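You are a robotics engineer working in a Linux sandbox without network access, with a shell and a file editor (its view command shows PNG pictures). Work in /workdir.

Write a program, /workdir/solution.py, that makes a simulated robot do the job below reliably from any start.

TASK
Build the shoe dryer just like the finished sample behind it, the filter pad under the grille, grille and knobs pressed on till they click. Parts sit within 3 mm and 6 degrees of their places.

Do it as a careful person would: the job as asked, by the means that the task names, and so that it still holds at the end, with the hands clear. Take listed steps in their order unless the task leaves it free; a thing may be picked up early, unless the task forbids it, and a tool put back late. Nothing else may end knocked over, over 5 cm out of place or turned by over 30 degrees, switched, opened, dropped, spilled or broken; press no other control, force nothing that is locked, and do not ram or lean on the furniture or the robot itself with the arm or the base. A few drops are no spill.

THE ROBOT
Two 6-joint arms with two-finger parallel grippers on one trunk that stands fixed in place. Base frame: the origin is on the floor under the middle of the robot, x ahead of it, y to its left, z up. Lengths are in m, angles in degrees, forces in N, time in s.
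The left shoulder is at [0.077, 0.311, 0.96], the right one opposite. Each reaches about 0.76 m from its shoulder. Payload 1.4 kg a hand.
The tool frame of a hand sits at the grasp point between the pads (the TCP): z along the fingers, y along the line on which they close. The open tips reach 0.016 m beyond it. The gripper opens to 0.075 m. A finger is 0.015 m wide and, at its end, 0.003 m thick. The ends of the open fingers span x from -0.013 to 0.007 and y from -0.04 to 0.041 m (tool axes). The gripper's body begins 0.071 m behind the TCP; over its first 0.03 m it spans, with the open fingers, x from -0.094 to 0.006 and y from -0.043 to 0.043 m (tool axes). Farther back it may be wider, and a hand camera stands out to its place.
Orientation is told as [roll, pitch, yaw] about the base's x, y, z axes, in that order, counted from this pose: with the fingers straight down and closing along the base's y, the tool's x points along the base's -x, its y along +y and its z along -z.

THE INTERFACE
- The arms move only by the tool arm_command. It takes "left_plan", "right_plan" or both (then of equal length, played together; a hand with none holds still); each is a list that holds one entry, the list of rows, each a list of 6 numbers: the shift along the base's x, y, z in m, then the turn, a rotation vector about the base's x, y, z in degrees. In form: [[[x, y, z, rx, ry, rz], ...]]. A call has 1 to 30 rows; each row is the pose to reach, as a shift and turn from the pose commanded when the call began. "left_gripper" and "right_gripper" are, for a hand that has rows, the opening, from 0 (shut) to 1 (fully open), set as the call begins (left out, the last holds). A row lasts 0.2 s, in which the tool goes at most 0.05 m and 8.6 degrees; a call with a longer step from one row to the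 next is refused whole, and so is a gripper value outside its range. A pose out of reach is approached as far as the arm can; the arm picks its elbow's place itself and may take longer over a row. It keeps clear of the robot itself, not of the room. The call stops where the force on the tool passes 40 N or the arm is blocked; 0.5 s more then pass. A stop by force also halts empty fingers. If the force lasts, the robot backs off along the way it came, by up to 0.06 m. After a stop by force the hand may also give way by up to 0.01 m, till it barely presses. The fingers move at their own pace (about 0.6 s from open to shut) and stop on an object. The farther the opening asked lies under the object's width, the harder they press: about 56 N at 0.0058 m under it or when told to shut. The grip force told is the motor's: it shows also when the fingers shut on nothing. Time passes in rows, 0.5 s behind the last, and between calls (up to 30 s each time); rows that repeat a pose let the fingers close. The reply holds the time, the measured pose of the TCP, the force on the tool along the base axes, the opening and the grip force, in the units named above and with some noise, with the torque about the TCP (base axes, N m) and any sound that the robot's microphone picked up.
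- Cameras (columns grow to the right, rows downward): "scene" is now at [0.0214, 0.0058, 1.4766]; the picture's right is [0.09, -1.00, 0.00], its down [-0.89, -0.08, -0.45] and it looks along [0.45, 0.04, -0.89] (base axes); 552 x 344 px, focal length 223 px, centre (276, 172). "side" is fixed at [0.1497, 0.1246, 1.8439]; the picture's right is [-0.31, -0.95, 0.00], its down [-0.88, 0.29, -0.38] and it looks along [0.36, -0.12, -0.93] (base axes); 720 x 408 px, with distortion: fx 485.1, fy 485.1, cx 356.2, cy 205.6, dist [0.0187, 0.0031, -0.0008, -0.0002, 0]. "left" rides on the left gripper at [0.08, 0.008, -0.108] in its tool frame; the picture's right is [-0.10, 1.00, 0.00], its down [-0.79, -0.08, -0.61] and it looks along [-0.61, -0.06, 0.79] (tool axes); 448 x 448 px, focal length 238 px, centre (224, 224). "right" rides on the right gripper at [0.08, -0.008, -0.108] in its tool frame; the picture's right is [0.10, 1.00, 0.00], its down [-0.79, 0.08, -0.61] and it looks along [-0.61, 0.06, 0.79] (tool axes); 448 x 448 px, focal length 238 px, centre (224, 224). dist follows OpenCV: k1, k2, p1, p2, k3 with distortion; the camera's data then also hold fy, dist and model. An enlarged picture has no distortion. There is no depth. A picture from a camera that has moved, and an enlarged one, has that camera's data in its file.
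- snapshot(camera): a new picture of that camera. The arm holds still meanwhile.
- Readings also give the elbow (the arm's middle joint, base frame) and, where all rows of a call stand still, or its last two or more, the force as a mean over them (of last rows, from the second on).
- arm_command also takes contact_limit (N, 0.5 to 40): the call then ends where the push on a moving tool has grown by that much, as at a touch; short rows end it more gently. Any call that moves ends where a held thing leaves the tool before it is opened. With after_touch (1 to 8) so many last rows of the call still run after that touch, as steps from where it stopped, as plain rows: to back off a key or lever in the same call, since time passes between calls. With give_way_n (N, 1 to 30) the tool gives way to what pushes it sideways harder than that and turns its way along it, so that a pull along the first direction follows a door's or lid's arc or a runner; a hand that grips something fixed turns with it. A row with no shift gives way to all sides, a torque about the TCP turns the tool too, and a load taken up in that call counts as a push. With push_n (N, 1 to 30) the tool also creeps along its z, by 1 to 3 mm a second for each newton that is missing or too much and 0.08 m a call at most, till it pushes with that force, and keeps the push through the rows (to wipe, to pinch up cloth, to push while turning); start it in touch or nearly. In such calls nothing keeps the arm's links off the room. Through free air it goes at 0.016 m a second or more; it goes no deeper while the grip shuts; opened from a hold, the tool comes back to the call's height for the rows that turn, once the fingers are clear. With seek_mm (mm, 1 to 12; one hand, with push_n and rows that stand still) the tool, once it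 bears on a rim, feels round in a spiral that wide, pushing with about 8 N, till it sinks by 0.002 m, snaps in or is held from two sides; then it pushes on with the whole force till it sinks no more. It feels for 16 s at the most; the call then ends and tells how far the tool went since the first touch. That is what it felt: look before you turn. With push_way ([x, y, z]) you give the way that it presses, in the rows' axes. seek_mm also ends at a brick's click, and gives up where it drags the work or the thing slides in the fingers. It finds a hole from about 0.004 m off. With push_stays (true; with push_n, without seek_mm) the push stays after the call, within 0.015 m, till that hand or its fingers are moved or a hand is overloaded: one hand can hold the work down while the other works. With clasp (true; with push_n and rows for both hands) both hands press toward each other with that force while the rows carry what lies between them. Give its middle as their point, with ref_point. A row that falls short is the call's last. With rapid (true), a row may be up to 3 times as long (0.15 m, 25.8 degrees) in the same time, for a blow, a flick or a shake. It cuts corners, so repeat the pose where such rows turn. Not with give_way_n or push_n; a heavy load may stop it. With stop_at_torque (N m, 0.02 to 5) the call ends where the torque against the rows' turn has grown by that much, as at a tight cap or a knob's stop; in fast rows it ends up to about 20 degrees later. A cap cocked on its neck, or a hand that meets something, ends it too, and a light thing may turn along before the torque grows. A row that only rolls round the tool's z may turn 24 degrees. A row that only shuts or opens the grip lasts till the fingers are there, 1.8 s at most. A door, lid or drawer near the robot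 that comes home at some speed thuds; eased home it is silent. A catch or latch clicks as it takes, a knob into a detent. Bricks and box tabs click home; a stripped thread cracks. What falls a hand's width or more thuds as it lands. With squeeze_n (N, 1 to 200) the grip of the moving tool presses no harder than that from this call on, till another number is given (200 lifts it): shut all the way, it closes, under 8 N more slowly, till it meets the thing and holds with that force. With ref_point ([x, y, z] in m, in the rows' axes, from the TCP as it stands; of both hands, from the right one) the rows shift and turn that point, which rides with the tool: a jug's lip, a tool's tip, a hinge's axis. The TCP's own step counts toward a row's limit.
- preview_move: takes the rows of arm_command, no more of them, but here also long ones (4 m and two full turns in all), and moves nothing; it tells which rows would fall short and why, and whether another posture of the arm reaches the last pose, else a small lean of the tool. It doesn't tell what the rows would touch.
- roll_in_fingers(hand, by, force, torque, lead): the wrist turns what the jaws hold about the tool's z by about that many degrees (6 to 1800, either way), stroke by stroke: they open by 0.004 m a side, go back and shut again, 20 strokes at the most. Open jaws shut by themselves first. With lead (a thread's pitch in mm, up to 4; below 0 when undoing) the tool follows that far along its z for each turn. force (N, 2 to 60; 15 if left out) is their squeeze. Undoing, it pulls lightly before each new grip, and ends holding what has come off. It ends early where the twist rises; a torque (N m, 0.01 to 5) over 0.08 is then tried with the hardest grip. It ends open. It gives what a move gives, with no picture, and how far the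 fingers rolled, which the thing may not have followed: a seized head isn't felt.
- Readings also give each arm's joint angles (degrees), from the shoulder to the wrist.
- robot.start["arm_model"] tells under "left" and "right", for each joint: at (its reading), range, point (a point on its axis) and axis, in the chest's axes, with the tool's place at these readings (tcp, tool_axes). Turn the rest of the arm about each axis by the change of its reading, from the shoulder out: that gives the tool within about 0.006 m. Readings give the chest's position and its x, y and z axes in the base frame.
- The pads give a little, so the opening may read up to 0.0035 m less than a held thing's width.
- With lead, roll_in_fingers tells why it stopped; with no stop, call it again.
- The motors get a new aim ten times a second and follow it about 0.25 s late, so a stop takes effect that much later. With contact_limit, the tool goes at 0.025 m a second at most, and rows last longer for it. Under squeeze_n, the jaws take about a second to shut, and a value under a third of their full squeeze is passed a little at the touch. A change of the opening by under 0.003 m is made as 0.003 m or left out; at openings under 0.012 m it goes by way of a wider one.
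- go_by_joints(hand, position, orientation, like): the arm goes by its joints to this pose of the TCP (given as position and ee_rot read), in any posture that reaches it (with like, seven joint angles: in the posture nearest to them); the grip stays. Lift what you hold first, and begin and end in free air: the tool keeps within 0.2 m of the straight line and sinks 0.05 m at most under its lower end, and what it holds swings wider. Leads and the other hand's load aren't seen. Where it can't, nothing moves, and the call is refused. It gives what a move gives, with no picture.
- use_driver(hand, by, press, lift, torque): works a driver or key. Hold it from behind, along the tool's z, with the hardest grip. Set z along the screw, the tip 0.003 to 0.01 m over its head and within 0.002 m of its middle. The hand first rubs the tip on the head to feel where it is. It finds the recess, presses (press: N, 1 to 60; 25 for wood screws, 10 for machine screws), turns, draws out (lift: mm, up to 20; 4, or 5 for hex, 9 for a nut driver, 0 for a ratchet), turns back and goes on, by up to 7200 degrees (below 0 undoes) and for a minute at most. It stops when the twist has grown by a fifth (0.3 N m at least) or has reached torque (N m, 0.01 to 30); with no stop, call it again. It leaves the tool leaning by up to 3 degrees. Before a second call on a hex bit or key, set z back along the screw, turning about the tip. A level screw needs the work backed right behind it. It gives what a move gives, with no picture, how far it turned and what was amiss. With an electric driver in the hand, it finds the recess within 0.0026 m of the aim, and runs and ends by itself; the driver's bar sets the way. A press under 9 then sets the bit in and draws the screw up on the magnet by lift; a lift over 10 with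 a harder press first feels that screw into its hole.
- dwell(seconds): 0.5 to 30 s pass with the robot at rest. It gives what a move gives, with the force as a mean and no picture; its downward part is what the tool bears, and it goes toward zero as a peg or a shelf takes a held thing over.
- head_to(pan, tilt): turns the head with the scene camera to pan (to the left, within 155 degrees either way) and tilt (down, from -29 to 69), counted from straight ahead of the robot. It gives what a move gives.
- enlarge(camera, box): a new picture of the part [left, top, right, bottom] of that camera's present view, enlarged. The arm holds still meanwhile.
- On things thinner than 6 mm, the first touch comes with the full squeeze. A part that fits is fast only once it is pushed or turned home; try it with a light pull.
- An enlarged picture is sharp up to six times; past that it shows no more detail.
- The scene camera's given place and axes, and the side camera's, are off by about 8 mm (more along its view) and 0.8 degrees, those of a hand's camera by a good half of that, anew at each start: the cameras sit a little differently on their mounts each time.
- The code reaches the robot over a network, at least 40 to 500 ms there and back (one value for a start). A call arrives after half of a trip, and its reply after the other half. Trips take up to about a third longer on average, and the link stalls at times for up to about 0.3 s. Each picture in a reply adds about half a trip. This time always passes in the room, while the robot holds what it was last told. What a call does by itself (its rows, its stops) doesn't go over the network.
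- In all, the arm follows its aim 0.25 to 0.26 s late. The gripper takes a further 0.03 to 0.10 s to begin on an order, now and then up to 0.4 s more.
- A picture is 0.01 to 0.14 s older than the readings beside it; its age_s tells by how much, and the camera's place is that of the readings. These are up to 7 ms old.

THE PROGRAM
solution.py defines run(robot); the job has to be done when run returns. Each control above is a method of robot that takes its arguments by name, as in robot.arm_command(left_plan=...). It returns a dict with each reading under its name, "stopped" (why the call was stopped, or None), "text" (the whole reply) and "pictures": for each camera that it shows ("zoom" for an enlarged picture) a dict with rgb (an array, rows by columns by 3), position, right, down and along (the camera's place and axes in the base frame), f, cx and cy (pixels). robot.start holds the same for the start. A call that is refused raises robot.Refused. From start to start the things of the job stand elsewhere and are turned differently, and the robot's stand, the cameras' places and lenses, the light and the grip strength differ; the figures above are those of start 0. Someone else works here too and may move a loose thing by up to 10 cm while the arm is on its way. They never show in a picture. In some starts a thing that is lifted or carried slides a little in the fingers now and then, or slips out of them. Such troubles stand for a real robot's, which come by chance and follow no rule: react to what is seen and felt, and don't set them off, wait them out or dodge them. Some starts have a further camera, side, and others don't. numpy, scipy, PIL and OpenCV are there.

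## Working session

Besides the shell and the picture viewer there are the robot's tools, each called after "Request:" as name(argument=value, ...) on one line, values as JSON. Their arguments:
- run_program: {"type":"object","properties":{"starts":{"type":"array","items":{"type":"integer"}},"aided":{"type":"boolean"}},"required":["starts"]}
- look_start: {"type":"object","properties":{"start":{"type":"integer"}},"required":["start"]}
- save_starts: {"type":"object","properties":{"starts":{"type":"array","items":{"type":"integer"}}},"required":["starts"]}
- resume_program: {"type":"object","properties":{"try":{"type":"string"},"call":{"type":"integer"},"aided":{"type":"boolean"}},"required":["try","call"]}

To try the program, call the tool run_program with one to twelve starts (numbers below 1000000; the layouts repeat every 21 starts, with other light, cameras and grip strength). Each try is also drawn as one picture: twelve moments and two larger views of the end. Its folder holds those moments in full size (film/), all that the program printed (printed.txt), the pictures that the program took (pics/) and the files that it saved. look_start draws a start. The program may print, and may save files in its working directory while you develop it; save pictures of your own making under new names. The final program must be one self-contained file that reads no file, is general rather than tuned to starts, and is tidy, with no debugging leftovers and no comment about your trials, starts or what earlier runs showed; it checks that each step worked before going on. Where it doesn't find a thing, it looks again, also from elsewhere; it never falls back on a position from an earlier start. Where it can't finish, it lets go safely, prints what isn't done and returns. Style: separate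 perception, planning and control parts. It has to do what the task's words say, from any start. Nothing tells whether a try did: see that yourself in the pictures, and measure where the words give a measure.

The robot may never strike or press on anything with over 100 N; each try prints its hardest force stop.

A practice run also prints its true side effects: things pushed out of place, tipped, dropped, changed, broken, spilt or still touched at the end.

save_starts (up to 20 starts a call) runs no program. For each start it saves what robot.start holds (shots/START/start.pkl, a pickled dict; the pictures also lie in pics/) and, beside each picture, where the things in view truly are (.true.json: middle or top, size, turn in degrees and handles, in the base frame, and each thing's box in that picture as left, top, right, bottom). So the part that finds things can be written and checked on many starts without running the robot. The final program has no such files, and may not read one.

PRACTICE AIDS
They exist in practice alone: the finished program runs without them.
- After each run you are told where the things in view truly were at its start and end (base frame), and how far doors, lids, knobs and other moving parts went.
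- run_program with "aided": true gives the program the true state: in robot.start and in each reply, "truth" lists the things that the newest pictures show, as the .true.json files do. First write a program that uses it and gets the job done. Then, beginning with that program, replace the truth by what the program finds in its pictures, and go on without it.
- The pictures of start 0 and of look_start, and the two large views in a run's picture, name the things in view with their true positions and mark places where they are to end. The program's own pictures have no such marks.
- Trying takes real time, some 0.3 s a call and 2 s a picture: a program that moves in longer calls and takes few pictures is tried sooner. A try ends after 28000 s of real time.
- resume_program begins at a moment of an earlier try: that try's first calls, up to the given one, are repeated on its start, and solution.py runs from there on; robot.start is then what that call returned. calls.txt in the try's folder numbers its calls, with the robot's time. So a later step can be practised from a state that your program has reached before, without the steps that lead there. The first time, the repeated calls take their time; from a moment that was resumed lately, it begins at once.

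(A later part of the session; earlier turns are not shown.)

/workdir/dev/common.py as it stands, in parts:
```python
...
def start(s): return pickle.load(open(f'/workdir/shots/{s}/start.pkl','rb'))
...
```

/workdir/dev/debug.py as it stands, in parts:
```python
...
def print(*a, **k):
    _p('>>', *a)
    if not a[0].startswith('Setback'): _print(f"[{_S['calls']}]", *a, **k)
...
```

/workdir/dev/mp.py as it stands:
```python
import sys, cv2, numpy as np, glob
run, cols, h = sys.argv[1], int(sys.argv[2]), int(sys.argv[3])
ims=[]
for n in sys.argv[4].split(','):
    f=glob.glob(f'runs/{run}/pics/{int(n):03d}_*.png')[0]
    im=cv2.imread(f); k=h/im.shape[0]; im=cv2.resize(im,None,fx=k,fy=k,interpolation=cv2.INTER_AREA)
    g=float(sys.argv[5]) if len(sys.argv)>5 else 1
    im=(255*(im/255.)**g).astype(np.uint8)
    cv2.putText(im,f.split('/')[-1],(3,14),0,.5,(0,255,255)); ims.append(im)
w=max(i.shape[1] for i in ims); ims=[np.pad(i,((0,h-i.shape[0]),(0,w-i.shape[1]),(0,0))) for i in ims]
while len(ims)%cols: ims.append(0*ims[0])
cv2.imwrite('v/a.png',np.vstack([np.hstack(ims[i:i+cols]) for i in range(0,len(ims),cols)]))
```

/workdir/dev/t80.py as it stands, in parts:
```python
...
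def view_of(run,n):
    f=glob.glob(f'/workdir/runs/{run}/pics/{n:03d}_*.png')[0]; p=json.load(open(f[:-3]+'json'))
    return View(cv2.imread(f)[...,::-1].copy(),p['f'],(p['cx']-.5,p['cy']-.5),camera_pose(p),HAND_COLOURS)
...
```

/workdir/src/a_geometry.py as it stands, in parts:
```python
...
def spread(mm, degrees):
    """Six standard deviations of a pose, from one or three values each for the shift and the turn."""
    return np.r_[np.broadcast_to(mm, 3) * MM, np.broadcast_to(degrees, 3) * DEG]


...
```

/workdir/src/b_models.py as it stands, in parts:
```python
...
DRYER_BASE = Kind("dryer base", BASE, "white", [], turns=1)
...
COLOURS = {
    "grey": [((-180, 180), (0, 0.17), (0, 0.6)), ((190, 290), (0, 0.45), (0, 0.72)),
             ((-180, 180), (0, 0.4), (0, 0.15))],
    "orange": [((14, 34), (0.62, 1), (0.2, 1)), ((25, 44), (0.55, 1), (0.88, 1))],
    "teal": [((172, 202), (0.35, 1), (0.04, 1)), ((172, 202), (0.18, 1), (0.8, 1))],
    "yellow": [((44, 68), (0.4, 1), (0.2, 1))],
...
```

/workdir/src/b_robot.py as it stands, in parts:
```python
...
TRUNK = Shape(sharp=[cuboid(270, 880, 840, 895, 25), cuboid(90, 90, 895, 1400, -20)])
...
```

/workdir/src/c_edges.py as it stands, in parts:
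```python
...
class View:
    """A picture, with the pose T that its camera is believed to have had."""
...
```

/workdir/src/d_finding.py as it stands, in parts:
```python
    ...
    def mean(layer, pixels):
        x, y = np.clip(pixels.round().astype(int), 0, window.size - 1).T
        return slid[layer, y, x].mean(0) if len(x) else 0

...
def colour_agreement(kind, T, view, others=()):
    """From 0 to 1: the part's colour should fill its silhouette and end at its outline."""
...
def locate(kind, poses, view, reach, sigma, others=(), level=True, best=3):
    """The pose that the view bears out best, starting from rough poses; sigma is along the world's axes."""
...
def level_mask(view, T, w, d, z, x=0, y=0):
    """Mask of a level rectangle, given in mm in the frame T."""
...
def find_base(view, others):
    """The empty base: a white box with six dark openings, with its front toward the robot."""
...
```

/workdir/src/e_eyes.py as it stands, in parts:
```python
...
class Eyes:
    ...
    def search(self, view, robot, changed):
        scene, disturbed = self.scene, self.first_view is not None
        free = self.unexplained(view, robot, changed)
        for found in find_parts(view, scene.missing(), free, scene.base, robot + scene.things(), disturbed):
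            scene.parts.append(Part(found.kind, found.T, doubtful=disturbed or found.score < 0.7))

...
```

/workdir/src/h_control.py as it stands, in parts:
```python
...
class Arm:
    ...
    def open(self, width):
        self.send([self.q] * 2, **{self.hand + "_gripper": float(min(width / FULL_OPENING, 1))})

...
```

Request:
run_program(starts=[200,201,202,203,204,205,206,207,208,209,210,211])

```text
start 200: the program ran to its end; ended at 69 s after 39 calls; force stops 0; side effects: none; picture: runs/047_start200/film.png
truly, at the start (base frame, m): long duct middle [0.399, 0.288, 0.807], turned 51.0 degrees; long duct middle [0.594, -0.309, 0.807], turned 119.0 degrees; short duct middle [0.663, 0.107, 0.787], turned 97.0 degrees; short duct middle [0.432, -0.426, 0.787], turned 115.0 degrees; shoe nozzle middle [0.47, -0.249, 0.763], turned 164.0 degrees; shoe nozzle middle [0.631, 0.387, 0.763], turned -30.0 degrees; mitten nozzle middle [0.468, 0.33, 0.769], turned -19.0 degrees; mitten nozzle middle [0.697, -0.299, 0.769], turned -15.0 degrees; filter pad middle [0.429, -0.128, 0.749], turned -83.0 degrees; cedar block middle [0.717, -0.08, 0.762], turned 86.0 degrees; filter grille middle [0.4, 0.086, 0.746], turned -94.0 degrees; heat knob middle [0.491, 0.147, 0.749], turned -52.0 degrees; timer knob middle [0.414, -0.303, 0.749], turned -92.0 degrees; dryer base middle [0.57, -0.02, 0.771], turned -90.0 degrees
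truly, at the end (base frame, m): long duct middle [0.399, 0.288, 0.807], turned 51.0 degrees; long duct middle [0.594, -0.309, 0.807], turned 119.0 degrees; short duct middle [0.663, 0.107, 0.787], turned 97.0 degrees; short duct middle [0.432, -0.426, 0.787], turned 115.0 degrees; shoe nozzle middle [0.47, -0.249, 0.763], turned 164.0 degrees; shoe nozzle middle [0.631, 0.387, 0.763], turned -30.0 degrees; mitten nozzle middle [0.468, 0.33, 0.769], turned -19.0 degrees; mitten nozzle middle [0.697, -0.299, 0.769], turned -15.0 degrees; filter pad middle [0.429, -0.128, 0.749], turned -83.0 degrees; cedar block middle [0.717, -0.08, 0.762], turned 86.0 degrees; filter grille middle [0.4, 0.086, 0.746], turned -94.0 degrees; heat knob middle [0.491, 0.147, 0.749], turned -52.0 degrees; timer knob middle [0.414, -0.303, 0.749], turned -92.0 degrees
Setback: the base and its sample aren't in sight.
Not done: nothing is assembled.

start 201: the program ran to its end; ended at 1149 s after 688 calls; force stops 0; side effects: none; picture: runs/047_start201/film.png
truly, at the start (base frame, m): long duct middle [0.468, 0.264, 0.807], turned 179.0 degrees; long duct middle [0.692, -0.334, 0.807], turned -168.0 degrees; short duct middle [0.589, 0.246, 0.787], turned -45.0 degrees; short duct middle [0.553, -0.336, 0.787], turned -11.0 degrees; shoe nozzle middle [0.419, -0.167, 0.763], turned -55.0 degrees; shoe nozzle middle [0.499, -0.021, 0.763], turned -49.0 degrees; mitten nozzle middle [0.736, 0.128, 0.769], turned -46.0 degrees; mitten nozzle middle [0.514, -0.542, 0.769], turned 108.0 degrees; filter pad middle [0.501, -0.119, 0.749], turned -67.0 degrees; cedar block middle [0.492, -0.31, 0.762], turned 98.0 degrees; filter grille middle [0.604, 0.092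, 0.746], turned 97.0 degrees; heat knob middle [0.456, 0.157, 0.749], turned -67.0 degrees; timer knob middle [0.448, -0.422, 0.749], turned -70.0 degrees
truly, at the end (base frame, m): long duct middle [0.65, -0.027, 0.837], turned 90.0 degrees; long duct middle [0.65, -0.089, 0.837], turned -90.0 degrees; short duct middle [0.65, -0.213, 0.817], turned -90.0 degrees; short duct middle [0.65, -0.151, 0.817], turned 90.0 degrees; shoe nozzle middle [0.64, -0.027, 0.913], turned -90.0 degrees; shoe nozzle middle [0.64, -0.089, 0.913], turned -90.0 degrees; mitten nozzle middle [0.65, -0.213, 0.879], turned -90.0 degrees; mitten nozzle middle [0.651, -0.15, 0.879], turned 90.0 degrees; filter pad middle [0.587, -0.05, 0.779], turned -90.0 degrees; cedar block middle [0.589, -0.12, 0.792], turned 90.0 degrees; filter grille middle [0.588, -0.05, 0.796], turned 90.0 degrees; heat knob middle [0.588, -0.168, 0.8], turned -157.0 degrees; timer knob middle [0.588, -0.218, 0.8], turned 48.0 degrees
The shoe dryer is built.

start 202: the program ran to its end; ended at 1343 s after 708 calls; force stops 0; side effects: none; picture: runs/047_start202/film.png
truly, at the start (base frame, m): long duct middle [0.529, 0.009, 0.807], turned 86.0 degrees; long duct middle [0.668, -0.505, 0.807], turned -130.0 degrees; short duct middle [0.395, -0.241, 0.787], turned 11.0 degrees; short duct middle [0.547, -0.36, 0.787], turned 87.0 degrees; shoe nozzle middle [0.396, -0.43, 0.763], turned -155.0 degrees; shoe nozzle middle [0.666, 0.034, 0.763], turned -41.0 degrees; mitten nozzle middle [0.502, 0.115, 0.769], turned 59.0 degrees; mitten nozzle middle [0.454, -0.183, 0.769], turned -21.0 degrees; filter pad middle [0.449, -0.326, 0.749], turned 37.0 degrees; cedar block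 middle [0.714, -0.325, 0.762], turned -85.0 degrees; filter grille middle [0.411, -0.1, 0.746], turned 122.0 degrees; heat knob middle [0.395, 0.037, 0.749], turned -158.0 degrees; timer knob middle [0.508, -0.418, 0.749], turned -86.0 degrees; dryer base middle [0.57, -0.17, 0.771], turned -90.0 degrees; folded football shirt middle [0.525, 0.707, 0.791], turned -90.0 degrees; folded football shirt middle [0.52, 0.708, 0.771], turned -89.0 degrees
truly, at the end (base frame, m): long duct middle [0.6, -0.077, 0.837], turned 90.0 degrees; long duct middle [0.6, -0.139, 0.837], turned -90.0 degrees; short duct middle [0.6, -0.263, 0.817], turned 90.0 degrees; short duct middle [0.6, -0.201, 0.817], turned 90.0 degrees; shoe nozzle middle [0.59, -0.077, 0.913], turned -90.0 degrees; shoe nozzle middle [0.59, -0.138, 0.913], turned -90.0 degrees; mitten nozzle middle [0.601, -0.262, 0.879], turned 90.0 degrees; mitten nozzle middle [0.601, -0.201, 0.879], turned -90.0 degrees; filter pad middle [0.538, -0.1, 0.779], turned -90.0 degrees; cedar block middle [0.539, -0.17, 0.792], turned -90.0 degrees; filter grille middle [0.538, -0.1, 0.796], turned -90.0 degrees; heat knob middle [0.538, -0.218, 0.8], turned 20.0 degrees; timer knob middle [0.538, -0.268, 0.8], turned 108.0 degrees
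The shoe dryer is built.

start 203: the program ran to its end; ended at 1149 s after 781 calls; force stops 0; side effects: none; picture: runs/047_start203/film.png
truly, at the start (base frame, m): long duct middle [0.534, 0.258, 0.807], turned 27.0 degrees; long duct middle [0.492, -0.115, 0.807], turned -114.0 degrees; short duct middle [0.756, 0.151, 0.787], turned -85.0 degrees; short duct middle [0.47, -0.047, 0.787], turned 48.0 degrees; shoe nozzle middle [0.783, -0.239, 0.763], turned -56.0 degrees; shoe nozzle middle [0.563, 0.149, 0.763], turned -175.0 degrees; mitten nozzle middle [0.578, 0.38, 0.769], turned 163.0 degrees; mitten nozzle middle [0.693, -0.255, 0.769], turned -91.0 degrees; filter pad middle [0.47, -0.193, 0.749], turned 143.0 degrees; cedar block middle [0.544, -0.346, 0.762], turned 106.0 degrees; filter grille middle [0.461, 0.044, 0.746], turned -21.0 degrees; heat knob middle [0.519, 0.329, 0.749], turned 29.0 degrees; timer knob middle [0.533, -0.419, 0.749], turned -145.0 degrees; dryer base middle [0.62, -0.02, 0.771], turned -90.0 degrees
truly, at the end (base frame, m): long duct middle [0.65, 0.073, 0.837], turned 90.0 degrees; long duct middle [0.65, 0.011, 0.837], turned -90.0 degrees; short duct middle [0.65, -0.113, 0.817], turned -90.0 degrees; short duct middle [0.65, -0.051, 0.817], turned 90.0 degrees; shoe nozzle middle [0.64, 0.011, 0.913], turned -90.0 degrees; shoe nozzle middle [0.64, 0.073, 0.913], turned -90.0 degrees; mitten nozzle middle [0.65, -0.05, 0.879], turned 90.0 degrees; mitten nozzle middle [0.65, -0.112, 0.879], turned -90.0 degrees; filter pad middle [0.588, 0.05, 0.779], turned 91.0 degrees; cedar block middle [0.589, -0.02, 0.792], turned 90.0 degrees; filter grille middle [0.588, 0.05, 0.796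], turned 90.0 degrees; heat knob middle [0.588, -0.068, 0.8], turned 29.0 degrees; timer knob middle [0.588, -0.118, 0.8], turned -101.0 degrees
Setback: the filter pad has shifted too far in the fingers.
The shoe dryer is built.

start 204: the program ran to its end; ended at 985 s after 665 calls; force stops 0; side effects: none; picture: runs/047_start204/film.png
truly, at the start (base frame, m): long duct middle [0.631, 0.383, 0.807], turned -52.0 degrees; long duct middle [0.561, -0.24, 0.807], turned -28.0 degrees; short duct middle [0.672, 0.113, 0.787], turned 39.0 degrees; short duct middle [0.675, -0.197, 0.787], turned -27.0 degrees; shoe nozzle middle [0.476, -0.346, 0.763], turned -78.0 degrees; shoe nozzle middle [0.492, 0.373, 0.763], turned 20.0 degrees; mitten nozzle middle [0.522, 0.152, 0.769], turned -141.0 degrees; mitten nozzle middle [0.569, -0.392, 0.769], turned 144.0 degrees; filter pad middle [0.392, -0.036, 0.749], turned -123.0 degrees; cedar block middle [0.456, -0.227, 0.762], turned -14.0 degrees; filter grille middle [0.367, 0.069, 0.746], turned -170.0 degrees; heat knob middle [0.478, 0.24, 0.749], turned 95.0 degrees; timer knob middle [0.375, -0.335, 0.749], turned 60.0 degrees; dryer base middle [0.52, -0.02, 0.771], turned -90.0 degrees
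truly, at the end (base frame, m): long duct middle [0.55, 0.073, 0.837], turned -90.0 degrees; long duct middle [0.55, 0.011, 0.837], turned -90.0 degrees; short duct middle [0.55, -0.051, 0.817], turned 90.0 degrees; short duct middle [0.55, -0.113, 0.817], turned -90.0 degrees; shoe nozzle middle [0.54, 0.073, 0.913], turned -90.0 degrees; shoe nozzle middle [0.539, 0.011, 0.913], turned -90.0 degrees; mitten nozzle middle [0.551, -0.112, 0.879], turned -90.0 degrees; mitten nozzle middle [0.551, -0.051, 0.879], turned 90.0 degrees; filter pad middle [0.488, 0.05, 0.779], turned -90.0 degrees; cedar block middle [0.488, -0.02, 0.792], turned -91.0 degrees; filter grille middle [0.488, 0.05, 0.796], turned 90.0 degrees; heat knob middle [0.488, -0.068, 0.8], turned 51.0 degrees; timer knob middle [0.488, -0.118, 0.8], turned 0.0 degrees
Setback: the filter pad doesn't sit right.
Setback: the left arm was stopped (stopped in row 5 (left hand): the arm was blocked (hand on something outside); the commanded pose is now the measured one).
The shoe dryer is built.

start 205: the program ran to its end; ended at 1093 s after 772 calls; force stops 0; side effects: none; picture: runs/047_start205/film.png
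truly, at the start (base frame, m): long duct middle [0.549, 0.128, 0.807], turned 30.0 degrees; long duct middle [0.639, -0.51, 0.807], turned -121.0 degrees; short duct middle [0.453, 0.276, 0.787], turned -87.0 degrees; short duct middle [0.351, -0.107, 0.787], turned 172.0 degrees; shoe nozzle middle [0.316, -0.26, 0.763], turned -123.0 degrees; shoe nozzle middle [0.595, 0.278, 0.763], turned -150.0 degrees; mitten nozzle middle [0.481, 0.187, 0.769], turned 155.0 degrees; mitten nozzle middle [0.541, -0.44, 0.769], turned 151.0 degrees; filter pad middle [0.451, -0.349, 0.749], turned 43.0 degrees; cedar block middle [0.374, -0.168, 0.762], turned -61.0 degrees; filter grille middle [0.379, 0.025, 0.746], turned 166.0 degrees; heat knob middle [0.393, 0.108, 0.749], turned 42.0 degrees; timer knob middle [0.408, -0.467, 0.749], turned 104.0 degrees; dryer base middle [0.52, -0.12, 0.771], turned -90.0 degrees; folded football shirt middle [0.475, 0.757, 0.791], turned -90.0 degrees
truly, at the end (base frame, m): long duct middle [0.55, -0.027, 0.837], turned 90.0 degrees; long duct middle [0.55, -0.089, 0.837], turned -90.0 degrees; short duct middle [0.55, -0.213, 0.817], turned -90.0 degrees; short duct middle [0.55, -0.151, 0.817], turned 90.0 degrees; shoe nozzle middle [0.54, -0.089, 0.913], turned -90.0 degrees; shoe nozzle middle [0.54, -0.027, 0.913], turned -90.0 degrees; mitten nozzle middle [0.55, -0.213, 0.879], turned 90.0 degrees; mitten nozzle middle [0.551, -0.15, 0.879], turned 91.0 degrees; filter pad middle [0.488, -0.05, 0.779], turned -90.0 degrees; cedar block middle [0.488, -0.12, 0.792], turned 90.0 degrees; filter grille middle [0.488, -0.05, 0.796], turned -90.0 degrees; heat knob middle [0.488, -0.168, 0.8], turned -121.0 degrees; timer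 knob middle [0.488, -0.218, 0.8], turned 15.0 degrees
Setback: the filter pad doesn't go home.
Setback: the filter pad doesn't go home.
The shoe dryer is built.

start 206: the program ran to its end; ended at 1059 s after 654 calls; force stops 0; side effects: none; picture: runs/047_start206/film.png
truly, at the start (base frame, m): long duct middle [0.612, 0.058, 0.807], turned -87.0 degrees; long duct middle [0.615, -0.287, 0.807], turned -121.0 degrees; short duct middle [0.53, 0.336, 0.787], turned 65.0 degrees; short duct middle [0.469, -0.186, 0.787], turned -25.0 degrees; shoe nozzle middle [0.542, -0.217, 0.763], turned 120.0 degrees; shoe nozzle middle [0.457, 0.324, 0.763], turned 143.0 degrees; mitten nozzle middle [0.634, 0.265, 0.769], turned -123.0 degrees; mitten nozzle middle [0.518, -0.29, 0.769], turned -162.0 degrees; filter pad middle [0.412, -0.068, 0.749], turned -62.0 degrees; cedar block middle [0.548, -0.083, 0.762], turned 93.0 degrees; filter grille middle [0.394, 0.168, 0.746], turned 62.0 degrees; heat knob middle [0.37, 0.307, 0.749], turned -97.0 degrees; timer knob middle [0.36, -0.146, 0.749], turned -156.0 degrees; dryer base middle [0.52, 0.08, 0.771], turned -90.0 degrees
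truly, at the end (base frame, m): long duct middle [0.55, 0.111, 0.837], turned -90.0 degrees; long duct middle [0.55, 0.173, 0.837], turned -90.0 degrees; short duct middle [0.55, 0.049, 0.817], turned 90.0 degrees; short duct middle [0.55, -0.013, 0.817], turned -90.0 degrees; shoe nozzle middle [0.54, 0.111, 0.913], turned -90.0 degrees; shoe nozzle middle [0.54, 0.173, 0.913], turned -90.0 degrees; mitten nozzle middle [0.551, 0.049, 0.879], turned -90.0 degrees; mitten nozzle middle [0.55, -0.012, 0.879], turned -89.0 degrees; filter pad middle [0.488, 0.15, 0.779], turned -90.0 degrees; cedar block middle [0.488, 0.08, 0.792], turned 90.0 degrees; filter grille middle [0.488, 0.15, 0.796], turned 90.0 degrees; heat knob middle [0.488, 0.032, 0.8], turned -141.0 degrees; timer knob middle [0.488, -0.018, 0.8], turned -139.0 degrees
Setback: the filter pad has shifted too far in the fingers.
Setback: the long duct isn't where it was.
Setback: the long duct isn't where it was.
The shoe dryer is built.

start 207: the program ran to its end; ended at 1191 s after 758 calls; force stops 0; side effects: none; picture: runs/047_start207/film.png
truly, at the start (base frame, m): long duct middle [0.632, 0.155, 0.807], turned 64.0 degrees; long duct middle [0.601, -0.333, 0.807], turned 10.0 degrees; short duct middle [0.484, 0.102, 0.787], turned 101.0 degrees; short duct middle [0.676, -0.176, 0.787], turned 137.0 degrees; shoe nozzle middle [0.33, -0.204, 0.763], turned -125.0 degrees; shoe nozzle middle [0.558, 0.173, 0.763], turned 95.0 degrees; mitten nozzle middle [0.676, 0.217, 0.769], turned 15.0 degrees; mitten nozzle middle [0.398, -0.143, 0.769], turned 80.0 degrees; filter pad middle [0.354, -0.295, 0.749], turned -132.0 degrees; cedar block middle [0.505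, -0.563, 0.762], turned 139.0 degrees; filter grille middle [0.354, 0.019, 0.746], turned 139.0 degrees; heat knob middle [0.434, 0.086, 0.749], turned 178.0 degrees; timer knob middle [0.431, -0.389, 0.749], turned 68.0 degrees; dryer base middle [0.52, -0.12, 0.771], turned -90.0 degrees; folded football shirt middle [0.475, 0.757, 0.791], turned -90.0 degrees; folded football shirt middle [0.47, 0.758, 0.771], turned -89.0 degrees
truly, at the end (base frame, m): long duct middle [0.55, -0.027, 0.837], turned -90.0 degrees; long duct middle [0.55, -0.089, 0.837], turned 90.0 degrees; short duct middle [0.55, -0.151, 0.817], turned 91.0 degrees; short duct middle [0.55, -0.213, 0.817], turned 90.0 degrees; shoe nozzle middle [0.54, -0.026, 0.913], turned -90.0 degrees; shoe nozzle middle [0.54, -0.089, 0.913], turned -90.0 degrees; mitten nozzle middle [0.551, -0.213, 0.879], turned -90.0 degrees; mitten nozzle middle [0.551, -0.151, 0.879], turned 91.0 degrees; filter pad middle [0.489, -0.05, 0.779], turned -90.0 degrees; cedar block middle [0.488, -0.12, 0.792], turned -90.0 degrees; filter grille middle [0.488, -0.05, 0.796], turned -90.0 degrees; heat knob middle [0.488, -0.168, 0.8], turned 90.0 degrees; timer knob middle [0.488, -0.218, 0.8], turned -22.0 degrees
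The shoe dryer is built.

start 208: the program ran to its end; ended at 987 s after 619 calls; force stops 0; side effects: none; picture: runs/047_start208/film.png
truly, at the start (base frame, m): long duct middle [0.602, 0.316, 0.807], turned -62.0 degrees; long duct middle [0.394, -0.269, 0.807], turned 79.0 degrees; short duct middle [0.383, 0.442, 0.787], turned 164.0 degrees; short duct middle [0.556, -0.325, 0.787], turned -70.0 degrees; shoe nozzle middle [0.349, -0.193, 0.763], turned 156.0 degrees; shoe nozzle middle [0.337, 0.201, 0.763], turned -60.0 degrees; mitten nozzle middle [0.514, 0.395, 0.769], turned -14.0 degrees; mitten nozzle middle [0.507, -0.2, 0.769], turned 19.0 degrees; filter pad middle [0.441, -0.18, 0.749], turned 107.0 degrees; cedar block middle [0.634, -0.249, 0.762], turned -173.0 degrees; filter grille middle [0.351, 0.108, 0.746], turned -92.0 degrees; heat knob middle [0.399, 0.263, 0.749], turned 116.0 degrees; timer knob middle [0.506, -0.416, 0.749], turned -53.0 degrees; dryer base middle [0.52, 0.03, 0.771], turned -90.0 degrees
truly, at the end (base frame, m): long duct middle [0.55, 0.123, 0.837], turned -90.0 degrees; long duct middle [0.55, 0.061, 0.837], turned 90.0 degrees; short duct middle [0.55, -0.001, 0.817], turned 90.0 degrees; short duct middle [0.55, -0.063, 0.817], turned -90.0 degrees; shoe nozzle middle [0.54, 0.062, 0.913], turned -90.0 degrees; shoe nozzle middle [0.54, 0.122, 0.913], turned -90.0 degrees; mitten nozzle middle [0.551, -0.001, 0.879], turned -90.0 degrees; mitten nozzle middle [0.551, -0.062, 0.879], turned 90.0 degrees; filter pad middle [0.488, 0.1, 0.779], turned 90.0 degrees; cedar block middle [0.488, 0.03, 0.792], turned -91.0 degrees; filter grille middle [0.488, 0.1, 0.796],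 turned -90.0 degrees; heat knob middle [0.488, -0.018, 0.8], turned 101.0 degrees; timer knob middle [0.488, -0.068, 0.8], turned -113.0 degrees
The shoe dryer is built.

start 209: the program ran to its end; ended at 1245 s after 656 calls; force stops 0; side effects: none; picture: runs/047_start209/film.png
truly, at the start (base frame, m): long duct middle [0.645, 0.45, 0.807], turned -34.0 degrees; long duct middle [0.552, -0.156, 0.807], turned -38.0 degrees; short duct middle [0.481, 0.43, 0.787], turned -169.0 degrees; short duct middle [0.688, 0.082, 0.787], turned 39.0 degrees; shoe nozzle middle [0.551, -0.021, 0.763], turned -12.0 degrees; shoe nozzle middle [0.399, 0.219, 0.763], turned 109.0 degrees; mitten nozzle middle [0.416, 0.292, 0.769], turned -14.0 degrees; mitten nozzle middle [0.671, -0.15, 0.769], turned -67.0 degrees; filter pad middle [0.375, 0.099, 0.749], turned 132.0 degrees; cedar block middle [0.477, -0.071, 0.762], turned 77.0 degrees; filter grille middle [0.355, 0.399, 0.746], turned -19.0 degrees; heat knob middle [0.398, 0.496, 0.749], turned -73.0 degrees; timer knob middle [0.412, -0.128, 0.749], turned -111.0 degrees; dryer base middle [0.52, 0.18, 0.771], turned -90.0 degrees
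truly, at the end (base frame, m): long duct middle [0.55, 0.273, 0.837], turned -90.0 degrees; long duct middle [0.55, 0.211, 0.837], turned -90.0 degrees; short duct middle [0.55, 0.149, 0.817], turned 90.0 degrees; short duct middle [0.55, 0.087, 0.817], turned 90.0 degrees; shoe nozzle middle [0.54, 0.211, 0.913], turned -90.0 degrees; shoe nozzle middle [0.54, 0.273, 0.913], turned -90.0 degrees; mitten nozzle middle [0.551, 0.148, 0.879], turned -90.0 degrees; mitten nozzle middle [0.551, 0.087, 0.879], turned -90.0 degrees; filter pad middle [0.488, 0.25, 0.779], turned 91.0 degrees; cedar block middle [0.488, 0.18, 0.792], turned 92.0 degrees; filter grille middle [0.488, 0.25, 0.796], turned -90.0 degrees; heat knob middle [0.488, 0.132, 0.8], turned -105.0 degrees; timer knob middle [0.488, 0.082, 0.8], turned -128.0 degrees
The shoe dryer is built.

start 210: the program ran to its end; ended at 903 s after 612 calls; force stops 0; side effects: none; picture: runs/047_start210/film.png
truly, at the start (base frame, m): long duct middle [0.531, 0.485, 0.807], turned 52.0 degrees; long duct middle [0.343, -0.328, 0.807], turned -67.0 degrees; short duct middle [0.517, 0.231, 0.787], turned -39.0 degrees; short duct middle [0.558, -0.366, 0.787], turned 82.0 degrees; shoe nozzle middle [0.549, -0.191, 0.763], turned 82.0 degrees; shoe nozzle middle [0.576, 0.348, 0.763], turned 89.0 degrees; mitten nozzle middle [0.627, 0.24, 0.769], turned 59.0 degrees; mitten nozzle middle [0.472, -0.196, 0.769], turned 73.0 degrees; filter pad middle [0.395, -0.033, 0.749], turned -42.0 degrees; cedar block middle [0.61, -0.271, 0.762], turned 17.0 degrees; filter grille middle [0.384, 0.065, 0.746], turned -172.0 degrees; heat knob middle [0.375, 0.139, 0.749], turned -58.0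 degrees; timer knob middle [0.339, -0.163, 0.749], turned -98.0 degrees
truly, at the end (base frame, m): long duct middle [0.55, 0.123, 0.837], turned 90.0 degrees; long duct middle [0.55, 0.061, 0.837], turned -90.0 degrees; short duct middle [0.55, -0.063, 0.817], turned -90.0 degrees; short duct middle [0.55, -0.001, 0.817], turned 90.0 degrees; shoe nozzle middle [0.54, 0.124, 0.913], turned -90.0 degrees; shoe nozzle middle [0.54, 0.061, 0.913], turned -91.0 degrees; mitten nozzle middle [0.55, -0.064, 0.879], turned 90.0 degrees; mitten nozzle middle [0.55, -0.001, 0.879], turned 90.0 degrees; filter pad middle [0.488, 0.1, 0.779], turned 90.0 degrees; cedar block middle [0.488, 0.03, 0.792], turned 89.0 degrees; filter grille middle [0.488, 0.1, 0.796], turned 90.0 degrees; heat knob middle [0.488, -0.018, 0.8], turned 62.0 degrees; timer knob middle [0.488, -0.068, 0.8], turned -173.0 degrees
The shoe dryer is built.

start 211: the program ran to its end; ended at 1198 s after 694 calls; force stops 0; side effects: none; picture: runs/047_start211/film.png
truly, at the start (base frame, m): long duct middle [0.731, -0.032, 0.807], turned 176.0 degrees; long duct middle [0.5, -0.426, 0.807], turned 123.0 degrees; short duct middle [0.516, 0.075, 0.787], turned 144.0 degrees; short duct middle [0.575, -0.4, 0.787], turned -18.0 degrees; shoe nozzle middle [0.4, -0.144, 0.763], turned 53.0 degrees; shoe nozzle middle [0.628, 0.01, 0.763], turned 89.0 degrees; mitten nozzle middle [0.532, 0.223, 0.769], turned 91.0 degrees; mitten nozzle middle [0.512, -0.517, 0.769], turned 162.0 degrees; filter pad middle [0.499, -0.353, 0.749], turned -103.0 degrees; cedar block middle [0.441, -0.204, 0.762], turned -100.0 degrees; filter grille middle [0.424, -0.032, 0.746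], turned -158.0 degrees; heat knob middle [0.47, 0.166, 0.749], turned -86.0 degrees; timer knob middle [0.428, -0.33, 0.749], turned 34.0 degrees; dryer base middle [0.57, -0.17, 0.771], turned -90.0 degrees; folded football shirt middle [0.525, 0.707, 0.791], turned -90.0 degrees; folded football shirt middle [0.52, 0.708, 0.771], turned -89.0 degrees
truly, at the end (base frame, m): long duct middle [0.6, -0.139, 0.837], turned 90.0 degrees; long duct middle [0.6, -0.077, 0.837], turned 90.0 degrees; short duct middle [0.6, -0.201, 0.817], turned 90.0 degrees; short duct middle [0.6, -0.263, 0.817], turned -90.0 degrees; shoe nozzle middle [0.59, -0.077, 0.913], turned -90.0 degrees; shoe nozzle middle [0.59, -0.139, 0.913], turned -90.0 degrees; mitten nozzle middle [0.601, -0.262, 0.879], turned 90.0 degrees; mitten nozzle middle [0.601, -0.201, 0.879], turned -90.0 degrees; filter pad middle [0.538, -0.1, 0.779], turned 90.0 degrees; cedar block middle [0.538, -0.17, 0.792], turned -91.0 degrees; filter grille middle [0.538, -0.1, 0.796], turned 90.0 degrees; heat knob middle [0.538, -0.218, 0.8], turned 139.0 degrees; timer knob middle [0.538, -0.268, 0.8], turned -55.0 degrees
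The shoe dryer is built.
```

```bash
cd /workdir; cat runs/047_start200/calls.txt | cut -c1-150 | head -45; ls runs/047_start200/pics | grep png | tr '\n' ' '
```

```text
1 4.5 s arm_command
2 8.6 s arm_command
3 8.8 s snapshot
4 15.0 s head_to
5 15.2 s snapshot
6 15.5 s enlarge
7 17.1 s head_to
8 17.3 s snapshot
9 17.6 s snapshot
10 25.0 s head_to
11 25.2 s snapshot
12 25.5 s enlarge
13 27.1 s head_to
14 27.3 s snapshot
15 27.6 s snapshot
16 32.9 s head_to
17 33.1 s snapshot
18 33.4 s enlarge
19 35.2 s head_to
20 35.4 s snapshot
21 35.7 s snapshot
22 42.9 s head_to
23 43.2 s snapshot
24 43.5 s enlarge
25 45.3 s head_to
26 45.5 s snapshot
27 45.8 s snapshot
28 52.3 s head_to
29 52.6 s snapshot
30 52.9 s enlarge
31 55.0 s head_to
32 55.2 s snapshot
33 55.5 s snapshot
34 61.6 s head_to
35 61.8 s snapshot
36 62.1 s snapshot
37 67.9 s head_to
38 68.1 s snapshot
39 68.4 s enlarge
000_left.png 000_right.png 000_scene.png 000_side.png 004_scene.png 007_scene.png 008_zoom.png 010_scene.png 011_scene.png 014_scene.png 015_zoom.png 017_scene.png 018_scene.png 021_scene.png 022_zoom.png 024_scene.png 025_scene.png 028_scene.png 029_zoom.png 031_scene.png 032_scene.png 035_scene.png 036_zoom.png 038_scene.png 039_scene.png 042_scene.png 043_scene.png 046_scene.png 047_zoom.png 
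```

```bash
cd /workdir && python3 dev/mp.py 047_start200 2 400 4,8,11,15
```

```text
(no output)
```

View /workdir/v/a.png

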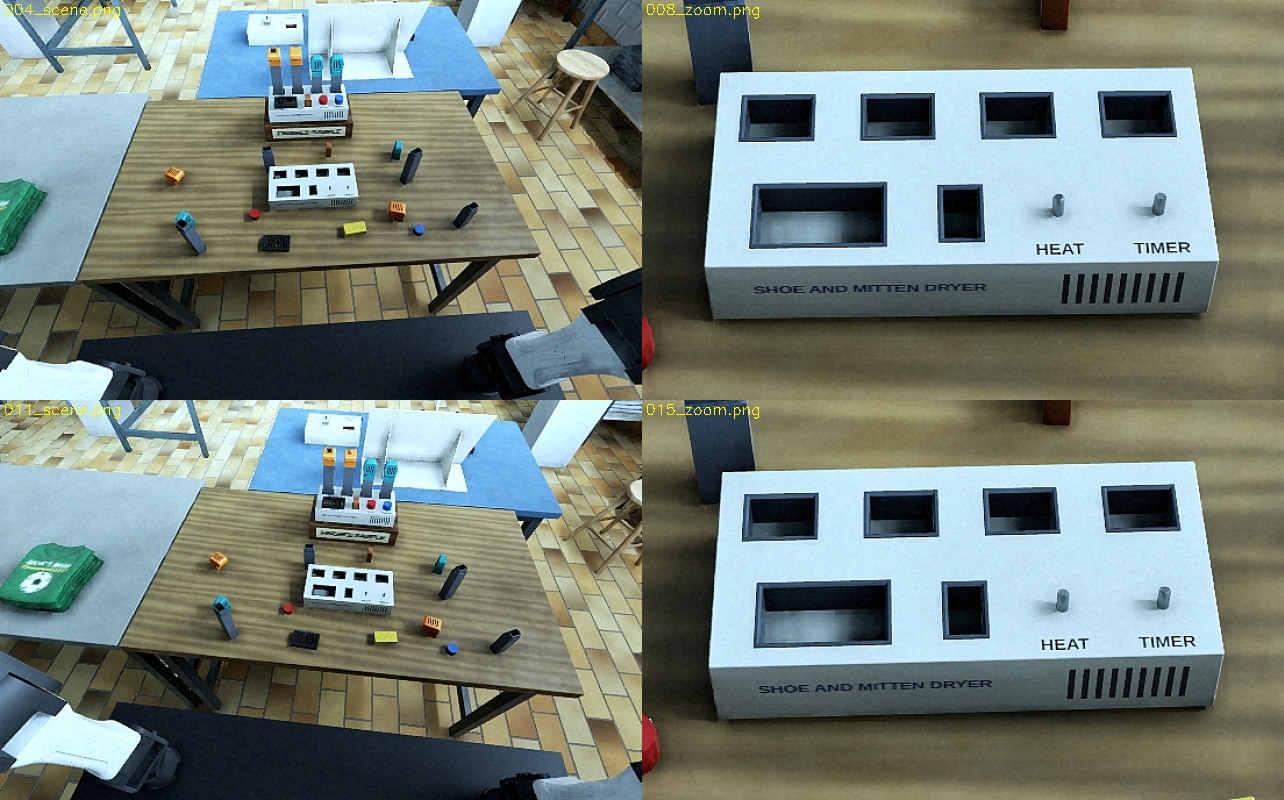

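```bash
cd /workdir/dev && cat > t86.py <<'EOF'
from t80 import *
def sv(run,n):
    v=view_of(run,n); v.colours=COLOURS; return v
view=sv('047_start200',4)
doubled = cv2.resize(view.rgb, None, fx=2, fy=2, interpolation=cv2.INTER_CUBIC)
view = View(doubled, 2 * view.f, 2 * view.centre + 0.5, view.T)
r=find_base(view,[(TRUNK,np.eye(4))]); print(r.score,r.fit.quality,colour_agreement(DRYER_BASE,r.T,view),r.T[:3,3])
v=sv('047_start200',8)
b=locate(DRYER_BASE,[r.T],v,0.03,spread(20,[1,1,3]),[]); print(b.score,b.fit.quality,colour_agreement(DRYER_BASE,b.T,v),b.T[:3,3])
m=level_mask(v,b.T,240,114,0)>0; c=np.median(v.rgb[m],0); print(c,1-c.min()/c.max())
EOF
python3 t86.py; cd ..; grep -h "base \[" runs/04*/log.txt runs/03*/log.txt | sed 's/.*\] \[/[/' | sort | uniq | awk '{gsub(/[\[\]]/,""); print $1/$3}' | sort -n | awk '{a[NR]=$1} END{print NR, a[1],a[2],a[3],a[int(NR/2)],a[NR-2],a[NR-1],a[NR]}'; ls shots | wc -l
```

```text
0.5962959758547098 0.8949806690216064 0.2976112826878133 [ 0.58 -0.02  0.79]
0.5090477055480758 0.8967536091804504 0.12134180191570115 [ 0.58 -0.01  0.78]
[193. 227. 247.] 0.21862348178137647
79 0.932821 0.932821 0.933526 1.05499 1.15795 1.16026 1.19068
20
```

```bash
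cd /workdir && python3 - <<'EOF'
import glob,re,numpy as np
np.set_printoptions(precision=3,suppress=True,linewidth=160)
D={}
for f in sorted(glob.glob('runs/0[234]*/log.txt')):
    s=int(re.search(r'start(\d+)',f)[1]); t=open(f).read()
    g=lambda pat:[np.array(x.split(),float) for x in re.findall(pat+r'.*\[([\d. ]+)\]\n',t)]
    h,l,r=g(r'\] base \['),g('calib left'),g('calib right')
    if h and l and r and len(h[0])==3 and len(l[0])==3 and len(r[0])==3: D[s]=np.array([h[0],l[0],r[0]])/100
A=np.log(np.array(list(D.values()))); print(A.shape)
rb=A[...,0]-A[...,2]; g=A[...,1]-(A[...,0]+A[...,2])/2
for n,x in(('rb',rb),('g',g)):
    print(n,'mean',x.mean(0),'sd',x.std(0),'min',x.min(0),'max',x.max(0)); print(np.corrcoef(x.T)); print('hand-head',(x[:,1:]-x[:,:1]).std(),abs(x[:,1:]-x[:,:1]).max())
print(np.sort(rb[:,0]))
EOF
python3 dev/mp.py 047_start200 4 300 0
```

```text
(89, 3, 3)
rb mean [0.053 0.048 0.048] sd [0.05  0.051 0.051] min [-0.07  -0.097 -0.11 ] max [0.175 0.169 0.155]
[[1.    0.342 0.494]
 [0.342 1.    0.275]
 [0.494 0.275 1.   ]]
hand-head 0.054283862509234886 0.151627184970766
g mean [-0.019 -0.016 -0.017] sd [0.01  0.011 0.01 ] min [-0.045 -0.042 -0.046] max [0.004 0.017 0.009]
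[[1.    0.447 0.319]
 [0.447 1.    0.465]
 [0.319 0.465 1.   ]]
hand-head 0.011056574942206507 0.03290583199167639
[-0.07  -0.069 -0.053 -0.043 -0.038 -0.035 -0.033 -0.021 -0.021 -0.014 -0.011 -0.004  0.001  0.002  0.005  0.006  0.01   0.012  0.015  0.016  0.022  0.023
  0.024  0.024  0.025  0.033  0.034  0.035  0.038  0.041  0.042  0.043  0.048  0.048  0.048  0.05   0.052  0.053  0.053  0.054  0.056  0.057  0.057  0.058
  0.058  0.06   0.061  0.062  0.062  0.063  0.065  0.065  0.066  0.066  0.067  0.067  0.068  0.069  0.07   0.071  0.074  0.074  0.075  0.076  0.076  0.077
  0.08   0.084  0.084  0.085  0.086  0.091  0.091  0.098  0.099  0.107  0.107  0.109  0.111  0.116  0.126  0.127  0.129  0.13   0.133  0.134  0.145  0.147
  0.175]
```

Request:
save_starts(starts=[300,301,302,303,304,305,306,307,308,309,310,311,312,313,314,315,316,317,318,319])

```text
shots/300: start.pkl, pics/000_scene.true.json, pics/000_right.true.json, pics/000_left.true.json, pics/000_side.true.json
shots/301: start.pkl, pics/000_scene.true.json, pics/000_right.true.json, pics/000_left.true.json, pics/000_side.true.json
shots/302: start.pkl, pics/000_scene.true.json, pics/000_right.true.json, pics/000_left.true.json, pics/000_side.true.json
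shots/303: start.pkl, pics/000_scene.true.json, pics/000_right.true.json, pics/000_left.true.json, pics/000_side.true.json
shots/304: start.pkl, pics/000_scene.true.json, pics/000_right.true.json, pics/000_left.true.json, pics/000_side.true.json
shots/305: start.pkl, pics/000_scene.true.json, pics/000_right.true.json, pics/000_left.true.json, pics/000_side.true.json
shots/306: start.pkl, pics/000_scene.true.json, pics/000_right.true.json, pics/000_left.true.json, pics/000_side.true.json
shots/307: start.pkl, pics/000_scene.true.json, pics/000_right.true.json, pics/000_left.true.json, pics/000_side.true.json
shots/308: start.pkl, pics/000_scene.true.json, pics/000_right.true.json, pics/000_left.true.json, pics/000_side.true.json
shots/309: start.pkl, pics/000_scene.true.json, pics/000_right.true.json, pics/000_left.true.json, pics/000_side.true.json
shots/310: start.pkl, pics/000_scene.true.json, pics/000_right.true.json, pics/000_left.true.json, pics/000_side.true.json
shots/311: start.pkl, pics/000_scene.true.json, pics/000_right.true.json, pics/000_left.true.json, pics/000_side.true.json
shots/312: start.pkl, pics/000_scene.true.json, pics/000_right.true.json, pics/000_left.true.json, pics/000_side.true.json
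shots/313: start.pkl, pics/000_scene.true.json, pics/000_right.true.json, pics/000_left.true.json, pics/000_side.true.json
shots/314: start.pkl, pics/000_scene.true.json, pics/000_right.true.json, pics/000_left.true.json, pics/000_side.true.json
shots/315: start.pkl, pics/000_scene.true.json, pics/000_right.true.json, pics/000_left.true.json, pics/000_side.true.json
shots/316: start.pkl, pics/000_scene.true.json, pics/000_right.true.json, pics/000_left.true.json, pics/000_side.true.json
shots/317: start.pkl, pics/000_scene.true.json, pics/000_right.true.json, pics/000_left.true.json, pics/000_side.true.json
shots/318: start.pkl, pics/000_scene.true.json, pics/000_right.true.json, pics/000_left.true.json, pics/000_side.true.json
shots/319: start.pkl, pics/000_scene.true.json, pics/000_right.true.json, pics/000_left.true.json, pics/000_side.true.json
```

```bash
cd /workdir && ls shots | tr '\n' ' '; ls shots/300 shots/300/pics
```

```text
0 1 10 11 12 13 14 15 16 17 18 19 2 3 300 301 302 303 304 305 306 307 308 309 310 311 312 313 314 315 316 317 318 319 4 5 6 7 8 9 shots/300:
pics
start.pkl

shots/300/pics:
000_left.json
000_left.png
000_left.true.json
000_right.json
000_right.png
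000_right.true.json
000_scene.json
000_scene.png
000_scene.true.json
000_side.json
000_side.png
000_side.true.json
```

Request:
save_starts(starts=[320,321,322,323,324,325,326,327,328,329,330,331,332,333,334,335,336,337,338,339])

```text
shots/320: start.pkl, pics/000_scene.true.json, pics/000_right.true.json, pics/000_left.true.json, pics/000_side.true.json
shots/321: start.pkl, pics/000_scene.true.json, pics/000_right.true.json, pics/000_left.true.json, pics/000_side.true.json
shots/322: start.pkl, pics/000_scene.true.json, pics/000_right.true.json, pics/000_left.true.json, pics/000_side.true.json
shots/323: start.pkl, pics/000_scene.true.json, pics/000_right.true.json, pics/000_left.true.json, pics/000_side.true.json
shots/324: start.pkl, pics/000_scene.true.json, pics/000_right.true.json, pics/000_left.true.json, pics/000_side.true.json
shots/325: start.pkl, pics/000_scene.true.json, pics/000_right.true.json, pics/000_left.true.json, pics/000_side.true.json
shots/326: start.pkl, pics/000_scene.true.json, pics/000_right.true.json, pics/000_left.true.json, pics/000_side.true.json
shots/327: start.pkl, pics/000_scene.true.json, pics/000_right.true.json, pics/000_left.true.json, pics/000_side.true.json
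shots/328: start.pkl, pics/000_scene.true.json, pics/000_right.true.json, pics/000_left.true.json, pics/000_side.true.json
shots/329: start.pkl, pics/000_scene.true.json, pics/000_right.true.json, pics/000_left.true.json, pics/000_side.true.json
shots/330: start.pkl, pics/000_scene.true.json, pics/000_right.true.json, pics/000_left.true.json, pics/000_side.true.json
shots/331: start.pkl, pics/000_scene.true.json, pics/000_right.true.json, pics/000_left.true.json, pics/000_side.true.json
shots/332: start.pkl, pics/000_scene.true.json, pics/000_right.true.json, pics/000_left.true.json, pics/000_side.true.json
shots/333: start.pkl, pics/000_scene.true.json, pics/000_right.true.json, pics/000_left.true.json, pics/000_side.true.json
shots/334: start.pkl, pics/000_scene.true.json, pics/000_right.true.json, pics/000_left.true.json, pics/000_side.true.json
shots/335: start.pkl, pics/000_scene.true.json, pics/000_right.true.json, pics/000_left.true.json, pics/000_side.true.json
shots/336: start.pkl, pics/000_scene.true.json, pics/000_right.true.json, pics/000_left.true.json, pics/000_side.true.json
shots/337: start.pkl, pics/000_scene.true.json, pics/000_right.true.json, pics/000_left.true.json, pics/000_side.true.json
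shots/338: start.pkl, pics/000_scene.true.json, pics/000_right.true.json, pics/000_left.true.json, pics/000_side.true.json
shots/339: start.pkl, pics/000_scene.true.json, pics/000_right.true.json, pics/000_left.true.json, pics/000_side.true.json
```

Request:
save_starts(starts=[340,341,342,343,344,345,346,347,348,349,350,351,352,353,354,355,356,357,358,359])

```text
shots/340: start.pkl, pics/000_scene.true.json, pics/000_right.true.json, pics/000_left.true.json, pics/000_side.true.json
shots/341: start.pkl, pics/000_scene.true.json, pics/000_right.true.json, pics/000_left.true.json, pics/000_side.true.json
shots/342: start.pkl, pics/000_scene.true.json, pics/000_right.true.json, pics/000_left.true.json, pics/000_side.true.json
shots/343: start.pkl, pics/000_scene.true.json, pics/000_right.true.json, pics/000_left.true.json, pics/000_side.true.json
shots/344: start.pkl, pics/000_scene.true.json, pics/000_right.true.json, pics/000_left.true.json, pics/000_side.true.json
shots/345: start.pkl, pics/000_scene.true.json, pics/000_right.true.json, pics/000_left.true.json, pics/000_side.true.json
shots/346: start.pkl, pics/000_scene.true.json, pics/000_right.true.json, pics/000_left.true.json, pics/000_side.true.json
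shots/347: start.pkl, pics/000_scene.true.json, pics/000_right.true.json, pics/000_left.true.json, pics/000_side.true.json
shots/348: start.pkl, pics/000_scene.true.json, pics/000_right.true.json, pics/000_left.true.json, pics/000_side.true.json
shots/349: start.pkl, pics/000_scene.true.json, pics/000_right.true.json, pics/000_left.true.json, pics/000_side.true.json
shots/350: start.pkl, pics/000_scene.true.json, pics/000_right.true.json, pics/000_left.true.json, pics/000_side.true.json
shots/351: start.pkl, pics/000_scene.true.json, pics/000_right.true.json, pics/000_left.true.json, pics/000_side.true.json
shots/352: start.pkl, pics/000_scene.true.json, pics/000_right.true.json, pics/000_left.true.json, pics/000_side.true.json
shots/353: start.pkl, pics/000_scene.true.json, pics/000_right.true.json, pics/000_left.true.json, pics/000_side.true.json
shots/354: start.pkl, pics/000_scene.true.json, pics/000_right.true.json, pics/000_left.true.json, pics/000_side.true.json
shots/355: start.pkl, pics/000_scene.true.json, pics/000_right.true.json, pics/000_left.true.json, pics/000_side.true.json
shots/356: start.pkl, pics/000_scene.true.json, pics/000_right.true.json, pics/000_left.true.json, pics/000_side.true.json
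shots/357: start.pkl, pics/000_scene.true.json, pics/000_right.true.json, pics/000_left.true.json, pics/000_side.true.json
shots/358: start.pkl, pics/000_scene.true.json, pics/000_right.true.json, pics/000_left.true.json, pics/000_side.true.json
shots/359: start.pkl, pics/000_scene.true.json, pics/000_right.true.json, pics/000_left.true.json, pics/000_side.true.json
```

Request:
save_starts(starts=[360,361,362,363,364,365,366,367,368,369,370,371,372,373,374,375,376,377,378,379])

```text
shots/360: start.pkl, pics/000_scene.true.json, pics/000_right.true.json, pics/000_left.true.json, pics/000_side.true.json
shots/361: start.pkl, pics/000_scene.true.json, pics/000_right.true.json, pics/000_left.true.json, pics/000_side.true.json
shots/362: start.pkl, pics/000_scene.true.json, pics/000_right.true.json, pics/000_left.true.json, pics/000_side.true.json
shots/363: start.pkl, pics/000_scene.true.json, pics/000_right.true.json, pics/000_left.true.json, pics/000_side.true.json
shots/364: start.pkl, pics/000_scene.true.json, pics/000_right.true.json, pics/000_left.true.json, pics/000_side.true.json
shots/365: start.pkl, pics/000_scene.true.json, pics/000_right.true.json, pics/000_left.true.json, pics/000_side.true.json
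shots/366: start.pkl, pics/000_scene.true.json, pics/000_right.true.json, pics/000_left.true.json, pics/000_side.true.json
shots/367: start.pkl, pics/000_scene.true.json, pics/000_right.true.json, pics/000_left.true.json, pics/000_side.true.json
shots/368: start.pkl, pics/000_scene.true.json, pics/000_right.true.json, pics/000_left.true.json, pics/000_side.true.json
shots/369: start.pkl, pics/000_scene.true.json, pics/000_right.true.json, pics/000_left.true.json, pics/000_side.true.json
shots/370: start.pkl, pics/000_scene.true.json, pics/000_right.true.json, pics/000_left.true.json, pics/000_side.true.json
shots/371: start.pkl, pics/000_scene.true.json, pics/000_right.true.json, pics/000_left.true.json, pics/000_side.true.json
shots/372: start.pkl, pics/000_scene.true.json, pics/000_right.true.json, pics/000_left.true.json, pics/000_side.true.json
shots/373: start.pkl, pics/000_scene.true.json, pics/000_right.true.json, pics/000_left.true.json, pics/000_side.true.json
shots/374: start.pkl, pics/000_scene.true.json, pics/000_right.true.json, pics/000_left.true.json, pics/000_side.true.json
shots/375: start.pkl, pics/000_scene.true.json, pics/000_right.true.json, pics/000_left.true.json, pics/000_side.true.json
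shots/376: start.pkl, pics/000_scene.true.json, pics/000_right.true.json, pics/000_left.true.json, pics/000_side.true.json
shots/377: start.pkl, pics/000_scene.true.json, pics/000_right.true.json, pics/000_left.true.json, pics/000_side.true.json
shots/378: start.pkl, pics/000_scene.true.json, pics/000_right.true.json, pics/000_left.true.json, pics/000_side.true.json
shots/379: start.pkl, pics/000_scene.true.json, pics/000_right.true.json, pics/000_left.true.json, pics/000_side.true.json
```

Request:
save_starts(starts=[380,381,382,383,384,385,386,387,388,389,390,391,392,393,394,395,396,397,398,399])

```text
shots/380: start.pkl, pics/000_scene.true.json, pics/000_right.true.json, pics/000_left.true.json, pics/000_side.true.json
shots/381: start.pkl, pics/000_scene.true.json, pics/000_right.true.json, pics/000_left.true.json, pics/000_side.true.json
shots/382: start.pkl, pics/000_scene.true.json, pics/000_right.true.json, pics/000_left.true.json, pics/000_side.true.json
shots/383: start.pkl, pics/000_scene.true.json, pics/000_right.true.json, pics/000_left.true.json, pics/000_side.true.json
shots/384: start.pkl, pics/000_scene.true.json, pics/000_right.true.json, pics/000_left.true.json, pics/000_side.true.json
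shots/385: start.pkl, pics/000_scene.true.json, pics/000_right.true.json, pics/000_left.true.json, pics/000_side.true.json
shots/386: start.pkl, pics/000_scene.true.json, pics/000_right.true.json, pics/000_left.true.json, pics/000_side.true.json
shots/387: start.pkl, pics/000_scene.true.json, pics/000_right.true.json, pics/000_left.true.json, pics/000_side.true.json
shots/388: start.pkl, pics/000_scene.true.json, pics/000_right.true.json, pics/000_left.true.json, pics/000_side.true.json
shots/389: start.pkl, pics/000_scene.true.json, pics/000_right.true.json, pics/000_left.true.json, pics/000_side.true.json
shots/390: start.pkl, pics/000_scene.true.json, pics/000_right.true.json, pics/000_left.true.json, pics/000_side.true.json
shots/391: start.pkl, pics/000_scene.true.json, pics/000_right.true.json, pics/000_left.true.json, pics/000_side.true.json
shots/392: start.pkl, pics/000_scene.true.json, pics/000_right.true.json, pics/000_left.true.json, pics/000_side.true.json
shots/393: start.pkl, pics/000_scene.true.json, pics/000_right.true.json, pics/000_left.true.json, pics/000_side.true.json
shots/394: start.pkl, pics/000_scene.true.json, pics/000_right.true.json, pics/000_left.true.json, pics/000_side.true.json
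shots/395: start.pkl, pics/000_scene.true.json, pics/000_right.true.json, pics/000_left.true.json, pics/000_side.true.json
shots/396: start.pkl, pics/000_scene.true.json, pics/000_right.true.json, pics/000_left.true.json, pics/000_side.true.json
shots/397: start.pkl, pics/000_scene.true.json, pics/000_right.true.json, pics/000_left.true.json, pics/000_side.true.json
shots/398: start.pkl, pics/000_scene.true.json, pics/000_right.true.json, pics/000_left.true.json, pics/000_side.true.json
shots/399: start.pkl, pics/000_scene.true.json, pics/000_right.true.json, pics/000_left.true.json, pics/000_side.true.json
```

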